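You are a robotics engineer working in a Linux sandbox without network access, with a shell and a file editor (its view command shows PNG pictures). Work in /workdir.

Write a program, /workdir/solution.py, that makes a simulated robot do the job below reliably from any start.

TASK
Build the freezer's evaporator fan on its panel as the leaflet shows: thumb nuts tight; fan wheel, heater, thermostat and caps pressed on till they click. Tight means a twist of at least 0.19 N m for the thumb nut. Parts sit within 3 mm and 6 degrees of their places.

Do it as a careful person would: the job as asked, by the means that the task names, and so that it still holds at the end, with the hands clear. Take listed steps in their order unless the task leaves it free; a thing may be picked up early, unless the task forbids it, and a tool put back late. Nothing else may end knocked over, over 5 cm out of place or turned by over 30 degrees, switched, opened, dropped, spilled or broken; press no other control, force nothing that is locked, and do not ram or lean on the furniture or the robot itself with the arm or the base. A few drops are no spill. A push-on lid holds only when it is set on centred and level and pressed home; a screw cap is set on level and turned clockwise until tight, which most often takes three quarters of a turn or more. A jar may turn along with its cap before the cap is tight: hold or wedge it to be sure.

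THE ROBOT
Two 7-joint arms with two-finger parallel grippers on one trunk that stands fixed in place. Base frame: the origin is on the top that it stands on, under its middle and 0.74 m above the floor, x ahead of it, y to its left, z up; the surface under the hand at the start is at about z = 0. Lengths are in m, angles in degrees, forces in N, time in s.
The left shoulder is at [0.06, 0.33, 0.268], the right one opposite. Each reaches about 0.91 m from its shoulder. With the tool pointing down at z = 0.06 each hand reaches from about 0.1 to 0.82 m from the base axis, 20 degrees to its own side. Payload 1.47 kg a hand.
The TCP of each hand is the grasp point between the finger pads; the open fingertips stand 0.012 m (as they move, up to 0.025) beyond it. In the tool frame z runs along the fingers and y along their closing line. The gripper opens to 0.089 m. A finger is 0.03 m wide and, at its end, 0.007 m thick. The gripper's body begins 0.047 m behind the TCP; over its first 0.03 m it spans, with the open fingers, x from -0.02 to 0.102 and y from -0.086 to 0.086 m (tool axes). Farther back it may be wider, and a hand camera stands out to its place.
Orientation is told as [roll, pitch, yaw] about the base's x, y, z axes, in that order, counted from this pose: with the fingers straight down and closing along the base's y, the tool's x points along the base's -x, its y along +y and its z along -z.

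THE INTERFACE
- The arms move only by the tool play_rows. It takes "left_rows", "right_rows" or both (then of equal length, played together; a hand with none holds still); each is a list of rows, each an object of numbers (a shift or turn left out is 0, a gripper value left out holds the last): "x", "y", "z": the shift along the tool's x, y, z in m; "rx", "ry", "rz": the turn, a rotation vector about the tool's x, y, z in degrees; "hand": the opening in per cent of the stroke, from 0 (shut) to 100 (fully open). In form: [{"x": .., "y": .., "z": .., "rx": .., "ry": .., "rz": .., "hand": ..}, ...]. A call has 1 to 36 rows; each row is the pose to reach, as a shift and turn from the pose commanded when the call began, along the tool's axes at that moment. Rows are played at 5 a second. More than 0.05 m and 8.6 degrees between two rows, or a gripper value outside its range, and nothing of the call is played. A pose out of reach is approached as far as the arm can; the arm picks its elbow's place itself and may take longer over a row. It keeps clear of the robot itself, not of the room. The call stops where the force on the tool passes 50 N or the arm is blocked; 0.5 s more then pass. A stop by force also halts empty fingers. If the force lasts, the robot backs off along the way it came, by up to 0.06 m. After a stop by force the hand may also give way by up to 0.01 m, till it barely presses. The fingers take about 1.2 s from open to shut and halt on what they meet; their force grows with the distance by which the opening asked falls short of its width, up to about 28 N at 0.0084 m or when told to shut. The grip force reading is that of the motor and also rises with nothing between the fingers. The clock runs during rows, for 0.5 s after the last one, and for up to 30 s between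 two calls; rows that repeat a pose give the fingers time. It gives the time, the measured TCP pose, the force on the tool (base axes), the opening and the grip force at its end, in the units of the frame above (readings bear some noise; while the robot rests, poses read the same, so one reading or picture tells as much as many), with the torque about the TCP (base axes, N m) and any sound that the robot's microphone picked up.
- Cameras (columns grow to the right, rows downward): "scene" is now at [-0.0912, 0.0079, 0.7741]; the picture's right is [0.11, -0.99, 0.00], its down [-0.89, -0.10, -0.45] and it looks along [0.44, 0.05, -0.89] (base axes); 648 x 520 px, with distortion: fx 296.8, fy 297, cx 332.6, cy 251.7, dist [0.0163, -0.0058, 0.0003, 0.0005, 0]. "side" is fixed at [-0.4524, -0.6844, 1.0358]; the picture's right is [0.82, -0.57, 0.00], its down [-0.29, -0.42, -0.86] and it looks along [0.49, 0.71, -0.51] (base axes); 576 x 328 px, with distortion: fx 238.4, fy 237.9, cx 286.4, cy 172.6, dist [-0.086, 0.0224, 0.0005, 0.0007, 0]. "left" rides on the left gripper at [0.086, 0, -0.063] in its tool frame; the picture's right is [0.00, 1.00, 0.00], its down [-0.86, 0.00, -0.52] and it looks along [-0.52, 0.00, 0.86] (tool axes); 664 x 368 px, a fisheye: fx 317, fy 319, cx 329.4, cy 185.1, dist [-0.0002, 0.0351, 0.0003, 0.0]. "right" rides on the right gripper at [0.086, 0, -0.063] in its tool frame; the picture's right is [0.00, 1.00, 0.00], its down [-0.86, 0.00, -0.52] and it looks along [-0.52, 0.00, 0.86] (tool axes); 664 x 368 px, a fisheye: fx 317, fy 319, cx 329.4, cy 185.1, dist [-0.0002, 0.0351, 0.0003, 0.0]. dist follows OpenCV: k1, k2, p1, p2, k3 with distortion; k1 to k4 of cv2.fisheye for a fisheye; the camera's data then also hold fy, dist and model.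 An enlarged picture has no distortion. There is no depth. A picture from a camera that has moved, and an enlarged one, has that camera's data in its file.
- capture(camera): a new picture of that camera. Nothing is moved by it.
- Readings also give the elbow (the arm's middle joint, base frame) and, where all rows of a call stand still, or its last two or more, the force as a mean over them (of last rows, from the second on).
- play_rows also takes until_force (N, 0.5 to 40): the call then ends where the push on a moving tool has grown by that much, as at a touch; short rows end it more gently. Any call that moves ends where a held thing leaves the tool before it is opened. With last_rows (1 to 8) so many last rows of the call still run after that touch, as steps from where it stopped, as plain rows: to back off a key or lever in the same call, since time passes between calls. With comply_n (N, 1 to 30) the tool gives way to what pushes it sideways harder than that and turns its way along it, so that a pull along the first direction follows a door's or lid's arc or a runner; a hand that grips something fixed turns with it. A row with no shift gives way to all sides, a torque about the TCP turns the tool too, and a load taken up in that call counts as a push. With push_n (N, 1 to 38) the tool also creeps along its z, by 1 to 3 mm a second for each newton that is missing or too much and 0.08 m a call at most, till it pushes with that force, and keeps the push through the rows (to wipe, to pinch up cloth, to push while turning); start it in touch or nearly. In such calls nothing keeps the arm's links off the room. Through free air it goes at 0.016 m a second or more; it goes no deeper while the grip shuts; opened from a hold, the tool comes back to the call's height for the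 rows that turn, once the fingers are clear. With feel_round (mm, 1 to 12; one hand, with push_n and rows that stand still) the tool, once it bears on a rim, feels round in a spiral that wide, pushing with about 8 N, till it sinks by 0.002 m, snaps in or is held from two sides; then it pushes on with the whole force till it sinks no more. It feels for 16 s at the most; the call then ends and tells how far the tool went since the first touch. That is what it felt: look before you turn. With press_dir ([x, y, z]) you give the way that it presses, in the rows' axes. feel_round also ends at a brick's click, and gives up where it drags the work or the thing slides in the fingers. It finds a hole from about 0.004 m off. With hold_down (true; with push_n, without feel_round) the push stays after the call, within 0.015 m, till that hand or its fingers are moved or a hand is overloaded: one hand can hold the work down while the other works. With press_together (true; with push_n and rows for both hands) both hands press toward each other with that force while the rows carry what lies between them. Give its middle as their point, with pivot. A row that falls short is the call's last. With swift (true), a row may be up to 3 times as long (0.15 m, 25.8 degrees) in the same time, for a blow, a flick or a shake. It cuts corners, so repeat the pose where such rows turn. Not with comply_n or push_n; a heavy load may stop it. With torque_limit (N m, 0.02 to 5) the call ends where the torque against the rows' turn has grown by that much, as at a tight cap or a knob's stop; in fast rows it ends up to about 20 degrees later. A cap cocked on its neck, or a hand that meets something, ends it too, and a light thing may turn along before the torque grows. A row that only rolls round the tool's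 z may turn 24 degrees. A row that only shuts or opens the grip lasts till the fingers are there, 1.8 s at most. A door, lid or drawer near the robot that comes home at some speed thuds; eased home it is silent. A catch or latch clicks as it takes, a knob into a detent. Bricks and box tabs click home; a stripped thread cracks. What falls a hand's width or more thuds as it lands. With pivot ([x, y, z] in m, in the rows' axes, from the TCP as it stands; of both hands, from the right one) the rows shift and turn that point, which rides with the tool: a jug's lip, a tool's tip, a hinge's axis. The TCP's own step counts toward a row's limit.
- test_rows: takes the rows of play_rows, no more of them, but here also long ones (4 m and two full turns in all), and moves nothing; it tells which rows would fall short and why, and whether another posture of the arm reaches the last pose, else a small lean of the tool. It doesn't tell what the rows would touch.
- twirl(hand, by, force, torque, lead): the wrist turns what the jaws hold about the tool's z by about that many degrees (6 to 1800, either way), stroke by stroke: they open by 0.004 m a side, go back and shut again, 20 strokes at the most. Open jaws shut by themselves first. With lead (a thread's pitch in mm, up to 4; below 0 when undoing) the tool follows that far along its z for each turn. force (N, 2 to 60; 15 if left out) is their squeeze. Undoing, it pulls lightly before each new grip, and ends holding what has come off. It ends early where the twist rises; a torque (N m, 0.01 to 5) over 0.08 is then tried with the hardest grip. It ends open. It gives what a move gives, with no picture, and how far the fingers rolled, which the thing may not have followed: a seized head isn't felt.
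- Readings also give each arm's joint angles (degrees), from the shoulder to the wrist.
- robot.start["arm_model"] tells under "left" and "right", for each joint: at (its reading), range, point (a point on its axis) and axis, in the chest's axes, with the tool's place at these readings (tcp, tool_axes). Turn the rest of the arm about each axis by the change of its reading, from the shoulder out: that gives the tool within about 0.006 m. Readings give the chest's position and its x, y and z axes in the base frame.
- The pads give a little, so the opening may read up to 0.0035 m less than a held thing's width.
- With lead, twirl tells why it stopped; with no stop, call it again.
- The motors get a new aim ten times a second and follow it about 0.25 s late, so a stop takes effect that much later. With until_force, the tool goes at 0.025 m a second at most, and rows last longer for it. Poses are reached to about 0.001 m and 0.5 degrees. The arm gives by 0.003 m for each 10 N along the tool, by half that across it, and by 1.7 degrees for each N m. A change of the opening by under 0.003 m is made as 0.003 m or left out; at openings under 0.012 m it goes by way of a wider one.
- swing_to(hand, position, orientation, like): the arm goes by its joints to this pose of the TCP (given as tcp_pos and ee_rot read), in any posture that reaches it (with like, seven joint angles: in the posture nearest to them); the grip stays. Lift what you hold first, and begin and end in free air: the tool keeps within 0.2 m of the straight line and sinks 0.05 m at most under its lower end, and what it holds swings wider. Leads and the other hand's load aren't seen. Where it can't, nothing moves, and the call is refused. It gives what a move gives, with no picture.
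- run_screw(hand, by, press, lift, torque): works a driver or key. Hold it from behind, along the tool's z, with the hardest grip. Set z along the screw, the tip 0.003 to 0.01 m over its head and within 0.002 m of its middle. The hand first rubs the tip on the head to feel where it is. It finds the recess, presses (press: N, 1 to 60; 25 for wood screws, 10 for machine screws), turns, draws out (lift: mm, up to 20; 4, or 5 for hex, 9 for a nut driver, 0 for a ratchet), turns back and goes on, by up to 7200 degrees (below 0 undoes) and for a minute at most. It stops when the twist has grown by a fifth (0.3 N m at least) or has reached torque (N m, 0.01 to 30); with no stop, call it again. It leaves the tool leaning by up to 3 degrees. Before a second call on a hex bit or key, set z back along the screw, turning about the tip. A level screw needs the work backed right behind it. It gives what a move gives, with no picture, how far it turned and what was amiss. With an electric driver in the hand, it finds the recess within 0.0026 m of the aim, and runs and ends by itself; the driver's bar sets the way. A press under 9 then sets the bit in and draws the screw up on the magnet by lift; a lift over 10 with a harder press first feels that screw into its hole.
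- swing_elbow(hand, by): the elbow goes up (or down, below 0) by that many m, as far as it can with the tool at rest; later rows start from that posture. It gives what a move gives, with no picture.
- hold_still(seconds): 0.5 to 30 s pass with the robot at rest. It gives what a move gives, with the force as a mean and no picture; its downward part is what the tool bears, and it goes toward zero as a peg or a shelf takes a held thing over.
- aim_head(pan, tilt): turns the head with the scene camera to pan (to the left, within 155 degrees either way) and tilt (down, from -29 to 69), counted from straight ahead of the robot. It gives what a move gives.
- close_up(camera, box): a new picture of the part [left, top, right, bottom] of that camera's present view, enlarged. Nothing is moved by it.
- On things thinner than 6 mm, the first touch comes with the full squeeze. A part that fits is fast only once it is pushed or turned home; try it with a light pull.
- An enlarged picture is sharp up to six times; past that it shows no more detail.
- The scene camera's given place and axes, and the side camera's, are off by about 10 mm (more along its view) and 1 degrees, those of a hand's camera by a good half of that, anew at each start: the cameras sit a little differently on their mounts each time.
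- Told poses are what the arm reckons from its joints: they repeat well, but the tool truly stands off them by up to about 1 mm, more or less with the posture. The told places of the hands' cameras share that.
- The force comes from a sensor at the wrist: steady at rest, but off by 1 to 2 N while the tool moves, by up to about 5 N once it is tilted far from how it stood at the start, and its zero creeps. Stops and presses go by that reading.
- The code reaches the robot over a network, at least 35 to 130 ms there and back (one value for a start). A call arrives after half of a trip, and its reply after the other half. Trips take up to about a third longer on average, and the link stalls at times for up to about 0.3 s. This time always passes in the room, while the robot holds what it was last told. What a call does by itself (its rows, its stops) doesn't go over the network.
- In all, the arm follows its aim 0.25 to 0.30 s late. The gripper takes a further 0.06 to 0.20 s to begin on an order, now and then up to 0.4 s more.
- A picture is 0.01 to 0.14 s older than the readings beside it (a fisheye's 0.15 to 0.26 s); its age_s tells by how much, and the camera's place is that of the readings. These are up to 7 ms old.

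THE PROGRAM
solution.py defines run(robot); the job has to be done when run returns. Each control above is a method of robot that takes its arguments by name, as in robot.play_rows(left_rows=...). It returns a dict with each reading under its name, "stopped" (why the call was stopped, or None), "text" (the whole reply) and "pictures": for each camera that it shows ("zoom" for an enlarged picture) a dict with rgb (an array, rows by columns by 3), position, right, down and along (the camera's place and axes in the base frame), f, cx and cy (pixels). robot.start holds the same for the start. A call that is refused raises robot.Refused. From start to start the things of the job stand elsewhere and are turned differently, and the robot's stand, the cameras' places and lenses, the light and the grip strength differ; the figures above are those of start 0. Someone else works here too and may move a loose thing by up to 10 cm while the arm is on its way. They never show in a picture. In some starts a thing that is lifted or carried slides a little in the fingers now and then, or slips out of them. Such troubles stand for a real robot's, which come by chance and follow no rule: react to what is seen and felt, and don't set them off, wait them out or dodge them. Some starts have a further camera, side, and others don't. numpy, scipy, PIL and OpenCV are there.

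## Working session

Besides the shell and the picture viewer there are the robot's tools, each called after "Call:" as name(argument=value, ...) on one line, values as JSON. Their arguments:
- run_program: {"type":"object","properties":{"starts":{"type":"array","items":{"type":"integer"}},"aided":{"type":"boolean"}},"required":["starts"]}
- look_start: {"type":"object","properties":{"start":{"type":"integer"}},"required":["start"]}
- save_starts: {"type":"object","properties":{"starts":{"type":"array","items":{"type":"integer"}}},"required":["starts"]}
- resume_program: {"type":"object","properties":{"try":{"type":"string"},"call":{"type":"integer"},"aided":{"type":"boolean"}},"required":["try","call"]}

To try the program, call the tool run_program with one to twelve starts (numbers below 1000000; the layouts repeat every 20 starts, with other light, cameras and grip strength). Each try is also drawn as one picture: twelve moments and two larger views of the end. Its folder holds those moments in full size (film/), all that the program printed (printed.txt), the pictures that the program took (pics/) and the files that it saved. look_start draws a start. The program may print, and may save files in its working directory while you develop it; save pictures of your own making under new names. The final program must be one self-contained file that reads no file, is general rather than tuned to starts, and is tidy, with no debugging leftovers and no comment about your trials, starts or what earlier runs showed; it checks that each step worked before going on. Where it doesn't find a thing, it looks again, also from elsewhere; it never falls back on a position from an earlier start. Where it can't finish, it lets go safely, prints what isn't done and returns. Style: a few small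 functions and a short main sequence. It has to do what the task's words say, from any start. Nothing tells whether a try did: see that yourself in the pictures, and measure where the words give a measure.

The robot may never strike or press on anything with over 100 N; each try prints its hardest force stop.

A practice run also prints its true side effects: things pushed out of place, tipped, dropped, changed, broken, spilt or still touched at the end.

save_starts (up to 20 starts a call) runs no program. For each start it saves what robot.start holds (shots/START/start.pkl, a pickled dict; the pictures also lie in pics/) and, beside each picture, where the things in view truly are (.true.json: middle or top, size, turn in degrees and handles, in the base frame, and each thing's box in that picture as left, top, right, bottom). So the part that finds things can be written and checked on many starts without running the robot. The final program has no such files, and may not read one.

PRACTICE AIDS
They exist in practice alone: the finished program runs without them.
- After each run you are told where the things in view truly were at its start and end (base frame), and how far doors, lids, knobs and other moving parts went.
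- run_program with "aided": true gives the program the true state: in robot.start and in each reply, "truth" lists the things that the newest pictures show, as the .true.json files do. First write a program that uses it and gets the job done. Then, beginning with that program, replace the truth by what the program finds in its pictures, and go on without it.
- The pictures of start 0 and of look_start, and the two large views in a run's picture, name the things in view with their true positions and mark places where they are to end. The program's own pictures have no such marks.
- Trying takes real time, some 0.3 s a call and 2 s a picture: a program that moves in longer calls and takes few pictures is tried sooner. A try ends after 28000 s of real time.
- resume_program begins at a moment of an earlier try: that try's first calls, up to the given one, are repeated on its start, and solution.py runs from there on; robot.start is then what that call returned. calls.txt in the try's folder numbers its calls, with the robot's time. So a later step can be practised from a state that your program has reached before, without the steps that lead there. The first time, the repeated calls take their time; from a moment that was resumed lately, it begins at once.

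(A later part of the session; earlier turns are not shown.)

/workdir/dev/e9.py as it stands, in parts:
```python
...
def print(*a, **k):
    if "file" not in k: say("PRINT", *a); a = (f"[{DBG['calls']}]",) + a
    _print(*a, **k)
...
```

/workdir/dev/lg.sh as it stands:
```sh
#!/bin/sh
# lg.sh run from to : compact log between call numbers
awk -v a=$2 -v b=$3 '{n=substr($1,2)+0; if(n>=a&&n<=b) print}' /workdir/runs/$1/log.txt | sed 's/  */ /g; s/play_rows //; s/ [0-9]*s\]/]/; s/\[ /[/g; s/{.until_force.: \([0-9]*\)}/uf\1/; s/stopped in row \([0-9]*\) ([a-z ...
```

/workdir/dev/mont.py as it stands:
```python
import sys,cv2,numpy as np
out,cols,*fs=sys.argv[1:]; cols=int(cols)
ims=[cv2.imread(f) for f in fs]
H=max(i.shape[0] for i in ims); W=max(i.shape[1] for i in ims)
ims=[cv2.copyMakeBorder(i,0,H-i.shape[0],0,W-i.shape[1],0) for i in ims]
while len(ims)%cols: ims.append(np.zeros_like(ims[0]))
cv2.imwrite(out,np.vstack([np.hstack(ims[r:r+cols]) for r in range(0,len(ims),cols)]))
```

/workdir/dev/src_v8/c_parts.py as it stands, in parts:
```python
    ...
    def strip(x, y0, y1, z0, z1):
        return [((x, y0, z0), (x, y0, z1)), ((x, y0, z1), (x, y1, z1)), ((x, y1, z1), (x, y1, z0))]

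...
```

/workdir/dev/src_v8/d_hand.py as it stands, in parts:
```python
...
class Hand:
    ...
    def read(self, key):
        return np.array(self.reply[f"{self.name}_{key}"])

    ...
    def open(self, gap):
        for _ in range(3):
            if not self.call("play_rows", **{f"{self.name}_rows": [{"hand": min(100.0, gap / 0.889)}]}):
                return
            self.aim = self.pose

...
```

```bash
cd /workdir && cat > dev/slips.py <<'E'
import glob,re
for f in sorted(glob.glob('runs/0*/log.txt')):
    ls=[l for l in open(f).read().split('\n') if re.match(r'\[\d+ \d+s\] (play_rows|swing_to|twirl|PRINT)',l)]
    if re.match(r'runs/0(3[5789])',f): continue
    for i,l in enumerate(ls):
        if 'slipped out' in l:
            j=max((k for k in range(i) if "'until_force': 9" in ls[k]),default=None)
            if j is None: continue
            t=lambda l:int(re.match(r'\[\d+ (\d+)s',l)[1])
            print(f.split('/')[1], l.split('PRINT')[1].split(':')[0].strip(), 'moves after lift',i-1-j,'dt',t(ls[i-1])-t(ls[j-1]), '|', re.sub(' +',' ',ls[i-1])[:75])
E
python3 dev/slips.py; ls -d runs/0*/ | wc -l
```

```text
027_start1 grommet moves after lift 3 dt 18 | [685 1374s] play_rows right [261.5 119.3 245.1] [-0.1, 0.0, -107.3] F [0.1,
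027_start1 guard moves after lift 1 dt 5 | [746 1469s] play_rows right [ 426.5 -239.3 242.8] [0.0, 0.2, -165.4] F [-0.
027_start2 bush moves after lift 3 dt 16 | [203 313s] play_rows left [286.9 38.1 245.2] [0.2, 0.1, 165.0] F [-0.2, 0.1
027_start2 bush moves after lift 3 dt 15 | [237 371s] play_rows left [287. 38.2 245.4] [0.0, -0.1, 165.4] F [0.0, -0.1
027_start2 bush moves after lift 3 dt 16 | [271 429s] play_rows left [287.1 37.7 244.9] [0.1, 0.0, 165.2] F [0.2, -0.2
027_start2 bush moves after lift 3 dt 16 | [305 487s] play_rows left [287. 37.8 244.9] [-0.1, -0.1, 165.2] F [-0.3, 0.
027_start2 bush moves after lift 3 dt 15 | [339 544s] play_rows left [287.3 38.2 244.6] [0.0, -0.1, 165.4] F [0.1, -0.
027_start2 bush moves after lift 3 dt 15 | [373 602s] play_rows left [286.8 38.1 244.9] [0.1, 0.0, 165.8] F [-0.1, -0.
027_start2 bush moves after lift 3 dt 16 | [407 660s] play_rows left [286.9 37.6 244.8] [0.0, 0.0, 165.2] F [-0.4, -0.
027_start2 bush moves after lift 3 dt 15 | [441 717s] play_rows left [286.5 38.7 245.3] [0.1, -0.3, 165.4] F [-0.4, 0.
029_start19 thumb nut moves after lift 1 dt 4 | [231 395s] play_rows left [274.3 549.2 242.3] [0.1, 0.1, -84.9] F [-0.2, -0
029_start19 grommet moves after lift 24 dt 83 | [712 1376s] play_rows right [255.2 101.7 167.2] [0.0, 0.1, -31.6] F [0.6, 0
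029_start27 motor moves after lift 1 dt 3 | [137 254s] play_rows left [358.4 306.6 244.9] [-0.3, 0.1, 96.3] F [-0.5, -0
034_start25 grommet moves after lift 8 dt 24 | [594 1219s] play_rows right [351.9 5. 245.1] [0.2, 0.0, 149.0] F [0.0, -0.1
034_start25 grommet moves after lift 8 dt 24 | [654 1321s] play_rows right [351.6 5.5 245.3] [0.1, 0.3, 148.8] F [-0.2, 0.
034_start32 grommet moves after lift 3 dt 14 | [553 1146s] play_rows right [360.2 27.2 244.3] [-0.2, -0.5, 173.0] F [0.8, 
036_start41 thumb nut moves after lift 1 dt 5 | [295 667s] play_rows left [316.5 442.5 234.1] [0.2, 0.0, -89.9] F [-0.3, -0
040_start60 guard moves after lift 1 dt 5 | [582 1211s] play_rows right [ 426.4 -240.1 244.1] [-0.1, 0.1, -179.8] F [0.
040_start63 thumb nut moves after lift 1 dt 5 | [234 404s] play_rows left [254. 421.8 205.7] [0.1, -0.1, -74.9] F [-0.3, -0
040_start67 thumb nut moves after lift 1 dt 5 | [319 721s] play_rows left [210. 428.9 186.2] [0.2, -0.1, 0.3] F [-0.2, -0.4
040_start68 thermostat moves after lift 4 dt 12 | [368 911s] play_rows right {'until_force': 6} [386.5 -91.5 60. ] [0.3, 0.4,
042_start76 spacer moves after lift 7 dt 22 | [48 126s] play_rows left {'until_force': 6} [415.1 40.5 105.7] [0.1, -0.3, 
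042_start79 spacer moves after lift 9 dt 28 | [80 184s] play_rows left [282.8 163.3 104.3] [0.2, -0.5, 88.5] F [0.2, 0.2,
042_start79 thumb nut moves after lift 1 dt 4 | [246 449s] play_rows left [273.3 547.9 205.4] [0.1, 0.3, -90.0] F [0.1, -0.
042_start79 guard moves after lift 2 dt 8 | [783 1564s] swing_to right [320.4 160.1 246.4] [-0.3, -0.1, -164.2] F [0.0,
128
```

```bash
cd /workdir && sh dev/lg.sh 042_start79 0 780 150 | grep -E "fit P |PRINT|=====" | awk '/fit P/{gsub(/[\[\]]/," "); x=$5;y=$6; if((x-px)^2+(y-py)^2>6) print; px=x;py=y; next}{print}' | head -60; sh dev/lg.sh 042_start76 120 420 150 | grep -E "PRINT|=====|SEEN|SEATED|uf9|HEIGHT"
```

```text
[24] ===== 0 spacer
 39  fit P 0.84/739  328.49 151.49 0.33 0.04 -0.05 168.4   d  0.06 -0.1 0.22 -0.04 -0.01 0.06 
[54] ===== 1 spacer
[80] PRINT spacer: the part slipped out of the fingers
[90] PRINT spacer: the fingers did not get to the part
 96  fit P 0.10/872  330.84 155.04 0.17 -0.18 -0.46 169.73  d  1.3 0.87 0.63 0.26 -0.18 0.59 
 96  fit P 0.78/884  320.18 159.98 0.04 -0.02 -0.09 165.57  d  0.01 -0.04 0.16 -0. 0.01 0.03 
[101] ===== 2 bush
[131] ===== 3 motor
[162] ===== 4 bush
[194] ===== 5 strap
[235] ===== 6 thumb nut
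[246] PRINT thumb nut: the part slipped out of the fingers
[297] ===== 7 thumb nut
[303] PRINT thumb nut: the part lies otherwise than it seemed
[347] PRINT thumb nut: the arm can't get there
[396] ===== 8 fan wheel
[445] ===== 9 thermostat
[527] PRINT thermostat: the arm can't get there
[573] PRINT thermostat: the part sits askew
[586] PRINT thermostat: the part is held fast
[604] ===== 10 heater
[641] ===== 11 grommet
[673] ===== 12 grommet
[705] ===== 13 grommet
[738] ===== 14 grommet
[769] ===== 15 guard
[152] HEIGHT spacer 80.49
[152] PRINT spacer: the part does not go on
[162] SEEN spacer lean 0 period 0 0.81@[392. 337. 4.]
[162] SEEN spacer lean -30 period 180 0.61@[407. 297. 4.] 0.67@[434. 258. 3.] 0.55@[407. 297. 4.]
[168] SEEN spacer lean 0 period 0 0.94@[392. 338. 4.]
[172] uf9 [391.7 337.5 80.9] [0.0, 0.0, -104.9] F [-0.1, -0.1, -0.3] gap 13.3 
[265] HEIGHT spacer 80.74
[265] PRINT spacer: the part does not go on
[275] SEEN spacer lean 0 period 0 0.73@[374. 383. 4.]
[275] SEEN spacer lean -30 period 180 0.59@[407. 295. 5.] 0.68@[435. 257. 2.] 0.61@[407. 295. 4.]
[276] PRINT spacer: the arm can't get there
[286] uf9 [465.2 45. 81.4] [0.0, 0.0, 75.1] F [0.5, -0.2, -0.2] gap 14.1 
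[377] HEIGHT spacer 80.84
[377] PRINT spacer: the part does not go on
[387] SEEN spacer lean 0 period 0 0.70@[306. 351. 4.]
[393] SEEN spacer lean 0 period 0 0.91@[306. 351. 4.]
[397] uf9 [305.6 351.1 81.2] [-0.2, 0.1, 179.9] F [0.2, -0.1, -0.4] gap 13.3 
[413] HEIGHT spacer 0.31
[417] SEATED spacer [0.71 -0.01 0.58 0.01 0.03 -0. ] tool [0.71 0.01 -0.58]
[418] ===== 1 spacer
```

```bash
cd /workdir && sh dev/lg.sh 042_start79 68 101 150 | grep -v -E "close_up|spacer~|fit spacer 0\.[0-4]"; echo; sh dev/lg.sh 042_start76 276 300 150 | grep -v -E "close_up|spacer~|fit spacer 0\.[0-4]"
```

```text
[68] fit spacer 0.93/164 [283.5 161.78 187.86 -0.02 0.14 -122. ] d [-0.15 -0.26 0.26 0.06 0.11 0. ]
[69] fit P 0.81/805 [329.38 151.64 0.06 -0.08 -0.01 168.1 ] d [0.08 -0.11 0.44 -0.02 -0.02 0.06]
[70] [284. 161.6 173.8] [0.0, -0.4, 88.4] F [0.2, -0.2, -0.8] gap 13.3 
[71] fit spacer 0.94/163 [283.88 161.27 116.56 0.04 0.12 -121.8 ] d [-0.03 -0. 0. 0.01 0.05 0. ]
[72] fit P 0.82/842 [329.25 152.49 -0. 0.05 -0.13 168.3 ] d [-0.13 0.86 -0.07 0.09 0.08 0.19]
[73] uf6 [284.2 161.9 150.4] [0.0, -0.4, 88.4] F [0.2, 0.3, -0.7] gap 13.3 
[74] fit spacer 0.91/164 [284.08 161.61 93.11 -0.01 0.11 -121.8 ] d [-0. 0.04 -0.05 -0.03 0.03 0. ]
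[75] fit P 0.86/833 [329.24 152.65 -0.48 0.07 -0.14 168.3 ] d [-0.01 0.16 -0.47 0. 0.01 0. ]
[76] uf6 [284.4 162.1 146.7] [0.0, -0.4, 88.4] F [0.5, 0.3, -0.8] gap 13.3 
[77] uf6 [284.3 162.2 140.9] [0.0, -0.4, 88.4] F [0.2, 0.2, -0.7] gap 13.3 
[78] uf6 [284.6 162.3 72.2] [0.0, -0.4, 88.4] F [0.4, 0.0, -0.7] gap 12.9 
[79] uf6 [284.8 162.1 72.2] [0.0, -0.3, 88.4] F [0.3, 0.0, -0.2] gap 12.9 r4 TOUCH
[80] [282.8 163.3 104.3] [0.2, -0.5, 88.5] F [0.2, 0.2, -0.9] gap 5.6 r10 the held thing left the tool
[80] PRINT spacer: the part slipped out of the fingers
[81] [283.3 162.9 219.4] [0.1, -0.4, 88.5] F [0.1, 0.0, -1.1] gap 0.0 r4 the held thing left the tool
[82] [291.3 163. 244.7] [0.2, -0.5, 88.5] F [0.4, -0.3, -0.6] gap 0.0 
[83] SEEN spacer lean 0 period 0 0.80@[275. 172. 11.] 0.87@[365. 149. 11.] 0.71@[431. 245. 4.] 0.65@[366. 82. 12.]
[84] swing_to [364.8 149.3 244.8] [-0.1, 0.1, 150.1] F [0.3, 0.0, -0.7] gap 0.0 [29 -23 1 137 0 66 0]
[85] CROWD 24
[86] SEEN grommet lean 0 period 0 0.89@[371. -28. 4.]
[87] [364.6 149.4 244.7] [-0.2, 0.1, 150.0] F [0.1, 0.1, -0.5] gap 22.7 
[88] [364. 149.4 108. ] [-0.1, 0.0, 150.0] F [0.4, 0.6, -0.4] gap 22.7 
[89] fit spacer 0.92/50 [363.85 149.6 11.93 -0. -0. 0. ] d [-0.77 0.18 0.46 0. -0. 0. ]
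[89] fit spacer 0.92/50 [363.82 149.63 11.88 0. 0. -0. ] d [1.62 -0.65 0.48 0. 0. -0. ]
[90] uf6 [363.7 149.7 75.3] [-0.3, 0.1, 150.0] F [0.3, 0.0, -0.6] gap 22.7 r9 TOUCH
[90] PRINT spacer: the fingers did not get to the part
[91] [363.8 149.7 244.9] [-0.1, 0.2, 150.0] F [0.5, 0.2, -0.6] gap 22.7 
[93] [363.8 149.7 244.8] [-0.2, 0.1, 150.0] F [0.2, -0.1, -0.6] gap 22.7 
[94] swing_to [284. 161.6 245.3] [-0.2, -0.1, 98.3] F [0.5, 0.2, -0.9] gap 22.7 [36 -39 0 148 0 71 -45]
[95] CROWD 3
[96] fit P 0.10/872 [330.84 155.04 0.17 -0.18 -0.46 169.73] d [1.3 0.87 0.63 0.26 -0.18 0.59]
[96] fit P 0.78/884 [320.18 159.98 0.04 -0.02 -0.09 165.57] d [0.01 -0.04 0.16 -0. 0.01 0.03]
[97] [275.1 171.7 170.5] [0.0, -0.2, 95.5] F [-0.1, 0.4, -0.4] gap 22.7 
[98] uf5 [275.5 171.4 93.8] [0.0, -0.2, 95.5] F [0.4, 0.0, -0.5] gap 22.7 
[99] fit P 0.76/590 [320.13 160.26 -0.3 0.1 -0.02 165.7 ] d [-0.05 0.28 -0.34 -0.04 0.09 0.13]
[100] fit spacer 0.98/191 [275.06 172.03 12.04 0.09 0.1 95.7 ] d [-0.51 0.41 0.28 -0.04 0.05 0. ]
[100] SEATED spacer [0.46 0.47 0.27 0.06 0.03 -0. ] tool [-0.46 0.47 -0.27]
[101] [275.9 171.5 245.4] [-0.1, -0.2, 95.5] F [0.1, 0.6, -0.7] gap 22.7 
[101] ===== 2 bush

[276] swing_to [239.6 520.3 299.7] [0.0, 0.1, 179.9] F [0.4, 0.0, 0.0] gap 20.1 [-48 -44 1 141 1 82 -47]
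[276] PRINT spacer: the arm can't get there
[277] swing_to [464.3 47.7 245.1] [-0.1, -0.2, 75.1] F [0.1, 0.1, 0.1] gap 20.1 [25 4 10 110 -1 66 -69]
[278] CROWD 3
[280] [464.3 46.1 245.1] [-0.1, -0.2, 75.0] F [0.3, 0.1, 0.1] gap 23.2 
[281] [465.2 47.6 101.6] [0.0, -0.2, 75.1] F [0.3, 0.0, -0.2] gap 23.2 
[282] fit spacer 0.71/168 [465.13 45.22 4.63 0. 0.03 -0. ] d [-0.59 -2.41 0.05 0.01 0.04 -0. ]
[283] uf6 [465.3 45.9 61.5] [-0.1, -0.2, 75.1] F [0.6, -0.2, -0.1] gap 23.2 
[284] [465.1 45.1 61.6] [0.0, 0.0, 75.1] F [0.4, 0.0, -0.1] gap 14.1 
[286] uf9 [465.2 45. 81.4] [0.0, 0.0, 75.1] F [0.5, -0.2, -0.2] gap 14.1 
[287] [465.6 45.3 245.9] [0.0, 0.1, 75.0] F [0.1, 0.1, -0.4] gap 14.1 
[288] swing_to [466. 44.7 244.8] [-0.2, 2.4, 139.3] F [0.1, 0.0, -0.3] gap 14.1 [25 3 10 112 0 63 -5]
[289] CROWD 6
[291] fit P 0.86/737 [419.12 41.69 0.02 -0.03 -0.28 -175.65] d [0.17 -0.11 0.28 -0.05 -0.05 0.04]
[292] [465.3 45.5 173.3] [0.3, 2.7, 139.3] F [0.2, 0.4, -0.4] gap 14.1 
[294] fit P 0.85/765 [418.83 42.18 0.33 -0.08 -0.33 -175.68] d [-0.29 0.49 0.31 -0.04 0.03 -0.03]
[295] uf6 [464.6 46.4 149.3] [0.3, 2.2, 139.3] F [0.1, 0.1, -0.1] gap 14.1 
[297] fit P 0.84/741 [419.55 42.27 0.15 -0.06 -0.26 -175.68] d [0.72 0.09 -0.18 0.05 -0.01 0. ]
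[298] uf6 [464.7 47.4 145.6] [0.1, 3.8, 139.3] F [0.0, 0.0, -0.4] gap 14.1 
[299] uf6 [465.1 47.4 139.7] [0.1, 3.8, 139.3] F [0.1, 0.0, -0.3] gap 14.1 
[300] uf6 [465.2 47.3 138.1] [0.1, 3.7, 139.3] F [-0.6, 0.5, 0.1] gap 14.1 r3 TOUCH
```

```bash
cd /workdir && sh dev/lg.sh 042_start79 445 604 150 | grep -v -E "close_up|~|fit [a-z ]* 0\.[0-4]|test_rows" | cut -c1-140 | awk 'NR<12 || /PRINT|SEEN|SEATED|HEIGHT|CROWD/ || NR>75' | head -120
```

```text
[445] [321.5 159.9 245.8] [-0.2, 0.0, -164.3] F [0.3, 0.2, 0.5] gap 29.0 
[445] ===== 9 thermostat
[446] swing_to [239.6 520.4 299.9] [0.0, 0.1, -179.9] F [-0.2, 0.3, 0.0] gap 29.0 [-48 -44 1 142 1 82 -47]
[447] swing_to [413.3 -329.6 437.2] [0.3, 49.9, -179.8] F [-0.6, 1.4, -0.1] gap 88.9 [0 -60 0 150 0 40 0]
[448] swing_to [433.1 -320.5 528.7] [-74.0, 37.0, 115.4] F [-0.8, 0.8, 0.1] gap 88.9 [1 -60 0 150 49 20 1]
[449] swing_to [433.4 -330.4 537.6] [-93.1, -9.5, 107.0] F [-0.4, 1.5, 0.3] gap 88.9 [-1 -60 0 150 101 17 0]
[450] swing_to [431.3 -347.8 511.1] [-104.1, -53.6, 107.3] F [-0.6, 1.3, 0.4] gap 88.9 [-2 -60 1 151 143 11 3]
[451] swing_to [350.7 -394.3 359.7] [-35.9, -54.5, 30.6] F [-0.9, 1.0, -0.4] gap 88.9 [2 -60 0 150 157 -30 4]
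[452] swing_to [233.8 -250.3 245. ] [-0.1, 0.0, 0.1] F [-0.1, 1.0, 0.1] gap 88.9 [73 -32 -30 140 163 -70 52]
[453] CROWD 1
[455] [233.9 -250.4 245. ] [0.0, 0.0, 0.1] F [-0.1, 1.0, 0.2] gap 31.8 
[520] REFUSED swing_to {'hand': 'right', 'position': [0.1471276402362576, 0.1734809898022657, 0.245], 'orientation': [-0.4885222967235928, -
[521] test hand would fall short: row 16, 17 (row 16: the arm would meet the other arm; short by 0.022 m and 3.0 degrees; no clear posture r
[522] REFUSED swing_to {'hand': 'right', 'position': [0.1471326934585696, 0.17350100283534378, 0.245], 'orientation': [-0.4959629714411873, 
[523] test hand would fall short: row 16, 17 (row 16: the arm would meet the robot's body; short by 0.027 m and 4.0 degrees; no clear postur
[524] REFUSED swing_to {'hand': 'right', 'position': [0.1471261390057134, 0.17346040332722348, 0.245], 'orientation': [-0.47854308777240406,
[525] test hand would fall short: row 16, 17 (row 16: the arm would meet the other arm; short by 0.023 m and 3.0 degrees; no clear posture r
[526] REFUSED swing_to {'hand': 'right', 'position': [0.14714114513304646, 0.1735198343405747, 0.245], 'orientation': [-0.50063902952768, -0
[527] test hand would fall short: row 16, 17 (row 16: the arm would meet the robot's body; short by 0.025 m and 4.0 degrees; no clear postur
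[527] PRINT thermostat: the arm can't get there
[528] swing_to [296.7 -99.5 244.8] [-0.2, -0.1, -120.6] F [-0.4, 0.9, -0.1] gap 22.4 [44 -28 0 140 0 68 -15]
[529] CROWD 0
[530] [297.1 -98.9 84.4] [-0.2, -0.1, -120.7] F [-0.2, 0.9, 0.0] gap 22.4 
[531] uf4 [296.8 -98.8 40.7] [-0.2, -0.1, -120.7] F [-0.1, 0.8, 1.1] gap 22.4 r24 TOUCH
[532] [296.8 -98.8 40.7] [-0.2, -0.1, -120.7] F [0.0, 0.9, 0.3] gap 29.0 
[533] [296.2 -99.2 65.5] [-0.2, -0.1, -120.7] F [-0.1, 0.9, 0.1] gap 29.0 
[534] [295.5 -99.3 244.9] [-0.1, 0.0, -120.7] F [-0.1, 0.9, 0.0] gap 29.0 
[535] swing_to [297.4 -98.9 244.8] [-0.1, -0.1, 180.0] F [-0.3, 1.1, -0.1] gap 29.0 [45 -28 -1 140 0 67 44]
[536] SEEN thermostat lean 0 period 0 0.85@[296. -98. 4.]
[537] swing_to [239.7 -520.2 300. ] [-0.1, 0.0, -179.9] F [-0.1, 0.8, 0.1] gap 29.0 [-48 -44 1 141 1 82 -48]
[538] swing_to [296.4 -97.6 244.6] [-0.2, 0.0, 105.2] F [0.1, 0.4, 0.7] gap 29.0 [54 3 7 111 -1 66 -13]
[539] CROWD 0
[541] [297.4 -97.5 244.6] [-0.2, 0.0, 105.2] F [-0.1, -0.1, 0.7] gap 32.5 
[542] [296.6 -97.5 78.5] [-0.2, 0.0, 105.1] F [-0.2, 0.1, 0.5] gap 32.5 
[543] fit thermostat 0.96/328 [296.52 -97.72 5.67 0.08 -0.01 0. ] d [-0.17 -0.65 2.25 0.08 -0.01 0. ]
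[543] fit thermostat 0.96/328 [296.52 -97.73 5.68 0.08 -0.01 0. ] d [-0.17 -0.66 1.68 0.08 -0.01 0. ]
[543] SEEN thermostat lean 0 period 0 0.96@[297. -98. 6.]
[544] uf6 [296.7 -97.5 40.4] [-0.1, 0.0, 105.1] F [-0.4, 0.3, 0.5] gap 32.5 
[545] [296.7 -97.5 40.5] [-0.1, 0.0, 105.1] F [-0.4, 0.5, 0.5] gap 22.7 
[546] fit thermostat 0.84/293 [296.62 -97.49 5.61 0.35 0.2 -0. ] d [0.1 0.23 -0.06 0.27 0.21 -0. ]
[547] uf9 [296.8 -98. 61. ] [-0.1, 0.0, 105.1] F [-0.5, 0.2, 0.8] gap 22.7 
[548] [296.9 -97.4 245.9] [-0.2, 0.0, 105.2] F [0.0, 0.2, 0.5] gap 22.7 
[549] swing_to [412.5 330.3 437.9] [-0.1, 49.9, 180.0] F [-0.4, 2.3, 2.7] gap 22.7 [0 -60 0 150 0 40 0]
[550] swing_to [432.6 320.2 529.7] [73.8, 37.1, -115.4] F [-0.8, 1.5, 3.0] gap 22.7 [0 -60 0 150 49 20 1]
[551] swing_to [433. 330.1 537.7] [92.7, -9.6, -107.4] F [-0.8, 1.1, 3.6] gap 22.7 [0 -60 0 150 99 17 1]
[552] swing_to [431.3 348.2 511.7] [103.9, -53.5, -107.3] F [-0.9, 1.7, 3.5] gap 22.7 [-1 -60 1 150 143 11 3]
[553] swing_to [350.8 394.6 359.7] [36.4, -54.5, -30.8] F [-0.8, 2.4, 2.6] gap 22.7 [2 -60 1 151 156 -30 6]
[554] swing_to [147.5 173.3 245.1] [-0.2, 0.5, -19.2] F [0.2, 0.3, 0.4] gap 22.7 [110 -35 -30 141 163 -71 71]
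[555] CROWD 19
[556] fit thermostat 0.86/320 [147.17 173.43 210.34 0. 0.02 -124.3 ] d [-0.08 0.03 0.13 -0.03 -0.1 -0. ]
[557] fit P 0.75/374 [320.58 159.46 -0.68 0.05 -0.15 165.68] d [-0.12 -0.05 -0.21 -0.03 0.14 0.01]
[558] [148.5 172.3 83.6] [-0.2, 0.4, -19.3] F [-0.8, 0.3, 0.4] gap 22.7 
[559] fit thermostat 0.85/324 [148.3 172.42 48.7 -0.03 0.25 -124.4 ] d [0.07 0. -0.14 0.19 0.21 0. ]
[560] fit P 0.87/218 [320.8 159.47 -0.28 0.16 -0.23 165.64] d [0.22 0.01 0.4 0.06 0.07 -0.04]
[561] uf6 [148.5 172.3 61.2] [-0.1, 0.5, -19.3] F [-0.3, 0.2, 0.4] gap 22.7 
[562] fit thermostat 0.87/323 [148.2 172.5 26.34 -0.15 0.46 -124.4 ] d [-0.06 0. 0.05 -0.02 0.1 0. ]
[563] fit P 0.85/120 [320.56 159.48 -0.22 0.27 -0.26 165.61] d [-0.24 0.01 0.06 0.03 0.07 -0.03]
[564] uf6 [147.8 172.4 57.7] [-0.1, 0.5, -19.3] F [-0.6, 0.3, 0.2] gap 22.7 
[565] uf6 [147.7 172.2 52.4] [-0.1, 0.5, -19.3] F [-0.4, 0.0, 0.5] gap 22.7 
[566] uf6 [147.8 172.3 51.5] [-0.1, 0.5, -19.3] F [0.0, 0.2, 0.7] gap 22.7 
[567] uf6 [147.7 172.2 49.9] [-0.1, 0.5, -19.3] F [-0.6, 0.8, 2.1] gap 22.7 r7 TOUCH
[568] uf12 [147.8 172.2 49.9] [-0.1, 0.5, -19.3] F [-0.5, 0.5, 2.1] gap 22.7 r6 TOUCH
[569] uf20 [148.1 172.5 48.6] [0.0, 0.7, -19.3] F [-1.6, 0.5, 1.5] gap 22.7 heard: snap r9 TOUCH
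[569] HEIGHT thermostat 0.42
[570] [148.2 172.5 48.5] [0.0, 0.7, -19.3] F [-0.5, 0.1, 0.5] gap 29.0 
[571] [148. 171.7 73.6] [0.0, 0.7, -19.3] F [-0.3, -0.1, 0.5] gap 29.0 
[572] fit P 0.75/193 [320.63 159.41 -0.05 0.18 -0.4 165.67] d [0.07 -0.06 0.17 0.09 -0.08 0.06]
[573] fit thermostat 0.80/269 [146.23 173.16 14.13 -4.72 6.39 -124.22] d [-1.31 0.57 0.85 2.52 5.75 -0.04]
[573] SEATED thermostat [0.27 -1.41 0.84 -6.16 -1.16 -0.06] tool [1.44 0.1 -0.83]
[573] PRINT thermostat: the part sits askew
[574] [147.2 172.8 244.5] [-0.1, 0.6, -19.3] F [-0.6, 0.2, 0.5] gap 29.0 
[575] swing_to [149.7 171.3 245.5] [0.6, 6.2, -19.3] F [0.0, -0.3, 0.3] gap 29.0 [120 -36 -41 139 162 -74 72]
[576] CROWD 15
[578] [149.6 171.4 245.4] [0.8, 6.3, -19.3] F [-0.1, -0.2, 0.5] gap 32.5 
[579] [153.7 169.6 88. ] [0.8, 6.4, -19.3] F [-0.1, -0.1, 0.3] gap 32.5 
[580] fit thermostat 0.89/262 [146.51 173.35 13.15 -4.74 6.38 -124.22] d [0.5 -0.05 -0.61 -0.01 0.01 0. ]
[581] uf6 [150. 171.8 47.6] [0.8, 6.4, -19.3] F [-0.4, -0.2, 0.1] gap 32.5 
[582] [149.9 171.4 47.7] [0.7, 6.4, -19.3] F [-1.4, -1.5, 0.6] gap 22.7 
[583] fit thermostat 0.89/206 [146.72 173.03 14.23 0.43 0.24 -124.48] d [0.21 -0.32 1.07 -2.46 -6.06 -0.12]
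[584] uf9 [150.2 171.6 49. ] [0.9, 6.5, -19.3] F [-0.3, 0.2, 4.9] gap 22.7 heard: pop r2 TOUCH
[585] [150.1 171.7 49. ] [0.8, 6.4, -19.3] F [-0.5, -0.3, 0.5] gap 29.0 
[586] [150.5 171.5 72.8] [0.8, 6.4, -19.3] F [-0.4, 0.1, 0.5] gap 29.0 
[586] PRINT thermostat: the part is held fast
[587] [150.2 172.1 243.6] [0.7, 6.3, -19.3] F [0.0, -0.3, 0.4] gap 29.0 
[589] [150.2 172.1 243.5] [0.8, 6.3, -19.3] F [-0.2, -0.1, 0.2] gap 32.5 
[590] swing_to [147.7 172.9 245. ] [0.4, 0.2, -24.3] F [-0.6, 0.0, 0.6] gap 32.5 [111 -35 -30 141 162 -71 68]
[591] CROWD 23
[592] fit P 0.73/484 [321.21 159.63 0.05 -0.06 -0.08 165.48] d [-0.01 0.01 -0.19 0.01 0.07 0.04]
[593] [149. 173.8 80.8] [0.1, 0.0, -24.4] F [-0.5, 0.1, 0.8] gap 32.5 
[594] uf5 [148.3 173.8 72.6] [0.1, 0.0, -24.3] F [-0.3, -0.1, 1.0] gap 32.5 
[595] fit P 0.70/209 [320.23 159.68 0.07 0.2 -0.22 165.5 ] d [-0.98 0.05 0.03 0.12 0.17 0.02]
[596] fit thermostat 0.98/268 [147.88 173.05 14.43 -0.11 -1.02 -24.5 ] d [0.69 -0.37 0.96 -0.49 -1.08 -0. ]
[596] SEATED thermostat [0.78 -0.05 0.96 0.01 -1.19 0. ] tool [-0.78 -0.05 -0.96]
[597] [148.3 173.7 72.7] [0.0, 0.0, -24.4] F [-0.4, 0.0, 0.7] gap 8.8 
[598] uf6 [147.4 173.2 65.7] [0.1, 0.0, -24.4] F [-0.2, 0.2, 0.8] gap 8.8 
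[599] uf14 [147.2 172.8 59.8] [0.0, 0.0, -24.3] F [-0.5, 0.1, 0.6] gap 8.8 heard: snap r8 TOUCH
[600] [147.3 173. 76. ] [0.3, 0.3, -24.4] F [-0.1, 0.2, 0.6] gap 8.8 
[601] [147.3 173. 76. ] [0.4, 0.3, -24.4] F [-0.3, -0.2, 0.9] gap 28.7 
[602] fit P 0.72/208 [320.1 159.67 0.01 0.23 -0.35 165.45] d [-0.13 -0.01 -0.06 0.09 0.01 -0.05]
[603] fit thermostat 0.97/240 [147.49 173.4 13.5 0.11 -0.83 -24.55] d [0.42 -0.13 0.04 -0.32 -0.95 -0. ]
[603] SEATED thermostat [0.44 0.06 0.05 0.1 -1. 0. ] tool [-0.44 0.06 -0.05]
[604] [148.1 172.7 245. ] [0.3, 0.2, -24.4] F [-0.4, 0.0, 0.5] gap 28.7 
[604] ===== 10 heater
```

```bash
cd /workdir && cat dev/e10.py dev/res.py dev/lib.py dev/ed.py; python3 dev/mont.py viz/a.png 3 runs/042_start79/v0573.jpg runs/042_start79/v0784.jpg runs/042_start79/v0789.jpg runs/042_start79/v0793.jpg runs/042_start79/v0795.jpg runs/042_start79/v0801.jpg
```

```text
PLAN = [(0, 160, 45), (3, 190, 0), (2, 130, 55), (6, 130, 55), (16, 130, 45), (9, 130, 55), (11, 130, 55)]
def experiment(robot):
    hands, bench = [Hand(robot, "left"), Hand(robot, "right")], Bench()
    get_ready(hands, bench)
    for k, z, lean in PLAN:
        step = STEPS[k]; part = step.part; say("=====", k, part.name); keep(k)
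        try:
            for _ in range(3):
                thing = locate(hands, bench, part); hand = call_up(hands, min(hands, key=lambda h: h.reach(thing.pose)))
                try: take(hand, bench, thing); break
                except Setback as s: print(part.name, s); clear(hand, bench); survey(hand, bench)
            before = list(bench.loose)
            T = hand.pose; hand.move(raised(T, z - T[2, 3]) @ pose(turn=(0, -lean, 0)))
            hand.part = None; hand.open(part.width + 10); withdraw(hand); hover(hand, *T[:2, 3])
            bench.upset.add(part.name); survey(hand, bench); keep(f"{k}d")
            for go in range(8):
                for x, y, yaw in sorted(LOOKOUTS, key=lambda place: hands[place[1] < 100].parked):
                    if part in bench.missing() and hover(call_up(hands, hands[y < 100]), x, y, CARRY, yaw): survey(hands[y < 100], bench)
                new = [t for t in bench.known(part) if t not in before]
                print("EXP", part.name, go, [(t.part.lean, t.part.period, np.round(t.pose[:3, 3]).tolist(), round(tilt_of(t.pose))) for t in new])
                if not new: break
                thing = max(new, key=lambda t: t.part is not part); hand = call_up(hands, min(hands, key=lambda h: h.reach(thing.pose)))
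                if thing.part is part:
                    if part.large:
                        try: take(hand, bench, thing); put_down(hand, bench)
                        except Setback as s: print(part.name, s); clear(hand, bench); survey(hand, bench); continue
                    break
                attempt(hand, bench, step, thing)
        except Trouble as t: print("EXP trouble", t); [clear(h, bench) for h in hands]
    for h in hands: park(h)
_run = experiment
import sys,pickle,base64,zlib,subprocess
f,*exp=sys.argv[1:]
s=pickle.load(open(f,'rb')); s=s.get('state',s)
subprocess.run(['sh','dev/mk.sh',*exp])
open('solution.py','a').write('\nSTATE = pickle.loads(zlib.decompress(base64.b64decode(%r)))\n'%base64.b64encode(zlib.compress(pickle.dumps(s))))
print('call',s['calls'],'done',s['done'])
import glob,pickle,os
for _f in sorted(glob.glob('/workdir/src/[a-z]_*.py')): exec(compile(open(_f).read(),_f,'exec'))
np.set_printoptions(precision=2,suppress=True,linewidth=200)
def told(p):
    T=np.eye(4); T[:3,:3]=Rotation.from_matrix(np.c_[p['right'],p['down'],p['along']]).as_matrix(); T[:3,3]=np.array(p['position'])*1000; return T
def toolpose(st,h):
    T=np.eye(4); T[:3,:3]=Rotation.from_euler('xyz',st[h+'_ee_rot'],degrees=True).as_matrix()@np.diag([-1.,1,-1]); T[:3,3]=np.array(st[h+'_tcp_pos'])*1000; return T
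def draw(view,items,up=2,step=1.5,img=None):
    im=cv2.resize(view.rgb[...,::-1].astype(np.uint8),None,fx=up,fy=up,interpolation=cv2.INTER_CUBIC) if img is None else img
    for k,(s,T) in enumerate(items):
        P,px,n=view.edges(s,T,step,[it for j,it in enumerate(items) if j!=k])
        if not len(P): continue
        off,st=view.nearest_edges(px,n,2.5)
        for p,o,t in zip(px,off,st):
            cv2.circle(im,tuple(np.round(((p+.5)*up-.5)*16).astype(int)),12,(0,255,0) if t>0 and abs(o)<1.3 else (0,0,255),-1,cv2.LINE_AA,4)
    return im
def mont(out,ims,cols):
    ims=list(ims)
    while len(ims)%cols: ims.append(np.zeros_like(ims[0]))
    cv2.imwrite(out,np.vstack([np.hstack(ims[r:r+cols]) for r in range(0,len(ims),cols)]))
def refine(model,th,free,V,Ts,slack,reaches=(3,2,1.5,1,.7,.5,.4,.4),others=lambda i:(),shared=False,stepmm=1.5,thprior=3.):
    """joint fit of model numbers and poses"""
    th=dict(th); Ts=[T.copy() for T in Ts]; T0=[T.copy() for T in Ts]; nf=len(free); nv=1 if shared else len(V)
    for reach in reaches:
        H=np.zeros((nf+6*nv,)*2); g=np.zeros(nf+6*nv); S=model(th); Sd=[model({**th,k:th[k]+1e-4}) for k in free]; hits=[]
        for i,(v,T) in enumerate(zip(V,Ts)):
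            eye=moved(inverse(T),v.camera[:3,3]); P,Dn=S.edges(eye,stepmm)
            ok=~S.hides(P,eye,-.2); ok[ok]=v.shows(moved(T,P[ok]),others(i))
            X=moved(T,P[ok]); px,dep=v.project(X); al=unit(v.project(X+.1*Dn[ok]@T[:3,:3].T)[0]-px); n=np.c_[-al[:,1],al[:,0]]
            span=max(2.5,reach*v.lens[0,0]/np.median(dep)); off,st=v.nearest_edges(px,n,span)
            pull=np.array([((v.project(X+.01*a)[0]-px)*n).sum(1)/.01 for a in np.eye(3)]).T
            J=np.zeros((len(X),nf+6*nv)); o=nf+(0 if shared else 6*i)
            J[:,o:o+6]=np.c_[pull,np.radians(np.cross(X-T[:3,3],pull))]
            for k,s in enumerate(Sd):
                P2=s.edges(eye,stepmm)[0]
                if len(P2)==len(P): J[:,k]=(((P2-P)[ok]@T[:3,:3].T)*pull).sum(1)/1e-4
            w=np.minimum(st/8,1)/(1+(off/(.35*span))**2)/(.6*span)**2
            H+=J.T@(J*w[:,None]); g+=J.T@(w*off); hits.append(((st>0)&(abs(off)<1.3)).mean())
        H[:nf,:nf]+=np.eye(nf)/thprior**2
        for i in range(nv):
            o=nf+6*i; pr=np.diag(1/np.square(np.array(slack,float))); H[o:o+6,o:o+6]+=pr
            g[o:o+6]-=pr@np.r_[Ts[i][:3,3]-T0[i][:3,3],as_vector(Ts[i]@inverse(T0[i]))[3:]]
        d=np.linalg.solve(H,g)
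        for k,key in enumerate(free): th[key]+=d[k]
        for i in range(len(V)):
            o=nf+(0 if shared else 6*i); F=pose(Ts[i][:3,3]); Ts[i]=F@pose(d[o:o+3],d[o+3:o+6])@inverse(F)@Ts[i]
    sd=np.sqrt(np.diag(np.linalg.inv(H)))
    print(', '.join(f'{k}={th[k]:.2f}({s:.2f})' for k,s in zip(free,sd))); print('hits',np.round(hits,2))
    return th,Ts
_dbg=open('/workdir/dev/debug.py').read(); exec(_dbg[_dbg.index('def _unpack'):_dbg.index('def dump_state')])
def load(f):
    d=pickle.load(open(f,'rb')); L=d['lens']; st=d['state']
    b=Bench(); vars(b).update(_unpack(st['bench'])); hs=[_unpack(h) for h in st['hands']]
    h=min(hs,key=lambda h:apart(h['aim'],d['tool']))
    gap=max(d['gap'],h['part'].width) if h['part'] else d['gap']
    v=View(dict(rgb=cv2.imdecode(d['png'],1)[...,::-1],f=L[0,0],cx=L[0,2],cy=L[1,2]),d['camera'],[(Shape(bulk=gripper(gap)[:10]),d['tool'])])
    v.tool,v.bench,v.hand,v.file,v.gap=d['tool'],b,h,f,d['gap']
    v.held=[(h['part'].shape,d['tool']@h['held'])] if h['part'] else []
    return v
def logged(runs,pat):
    import re
    out=[]
    for r in runs:
        for l in open(f'/workdir/runs/{r}/log.txt'):
            m=re.match(r'\[(\d+) \d+s\]\s+fit (%s) ([\d.]+)/(\d+) \[(.*?)\]'%pat,l)
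            if m and os.path.exists(f'/workdir/runs/{r}/v{int(m[1]):04d}.pkl'):
                x=np.array(m[5].split(),float); out.append((f'/workdir/runs/{r}/v{int(m[1]):04d}.pkl',pose(x[:3],x[3:]),float(m[3])))
    return out
def sub(f,a,b,n=1):
    f='/workdir/'+f; s=open(f).read(); assert s.count(a)>=1,(f,a); assert n!=1 or s.count(a)==1,(f,a,s.count(a)); open(f,'w').write(s.replace(a,b))
```

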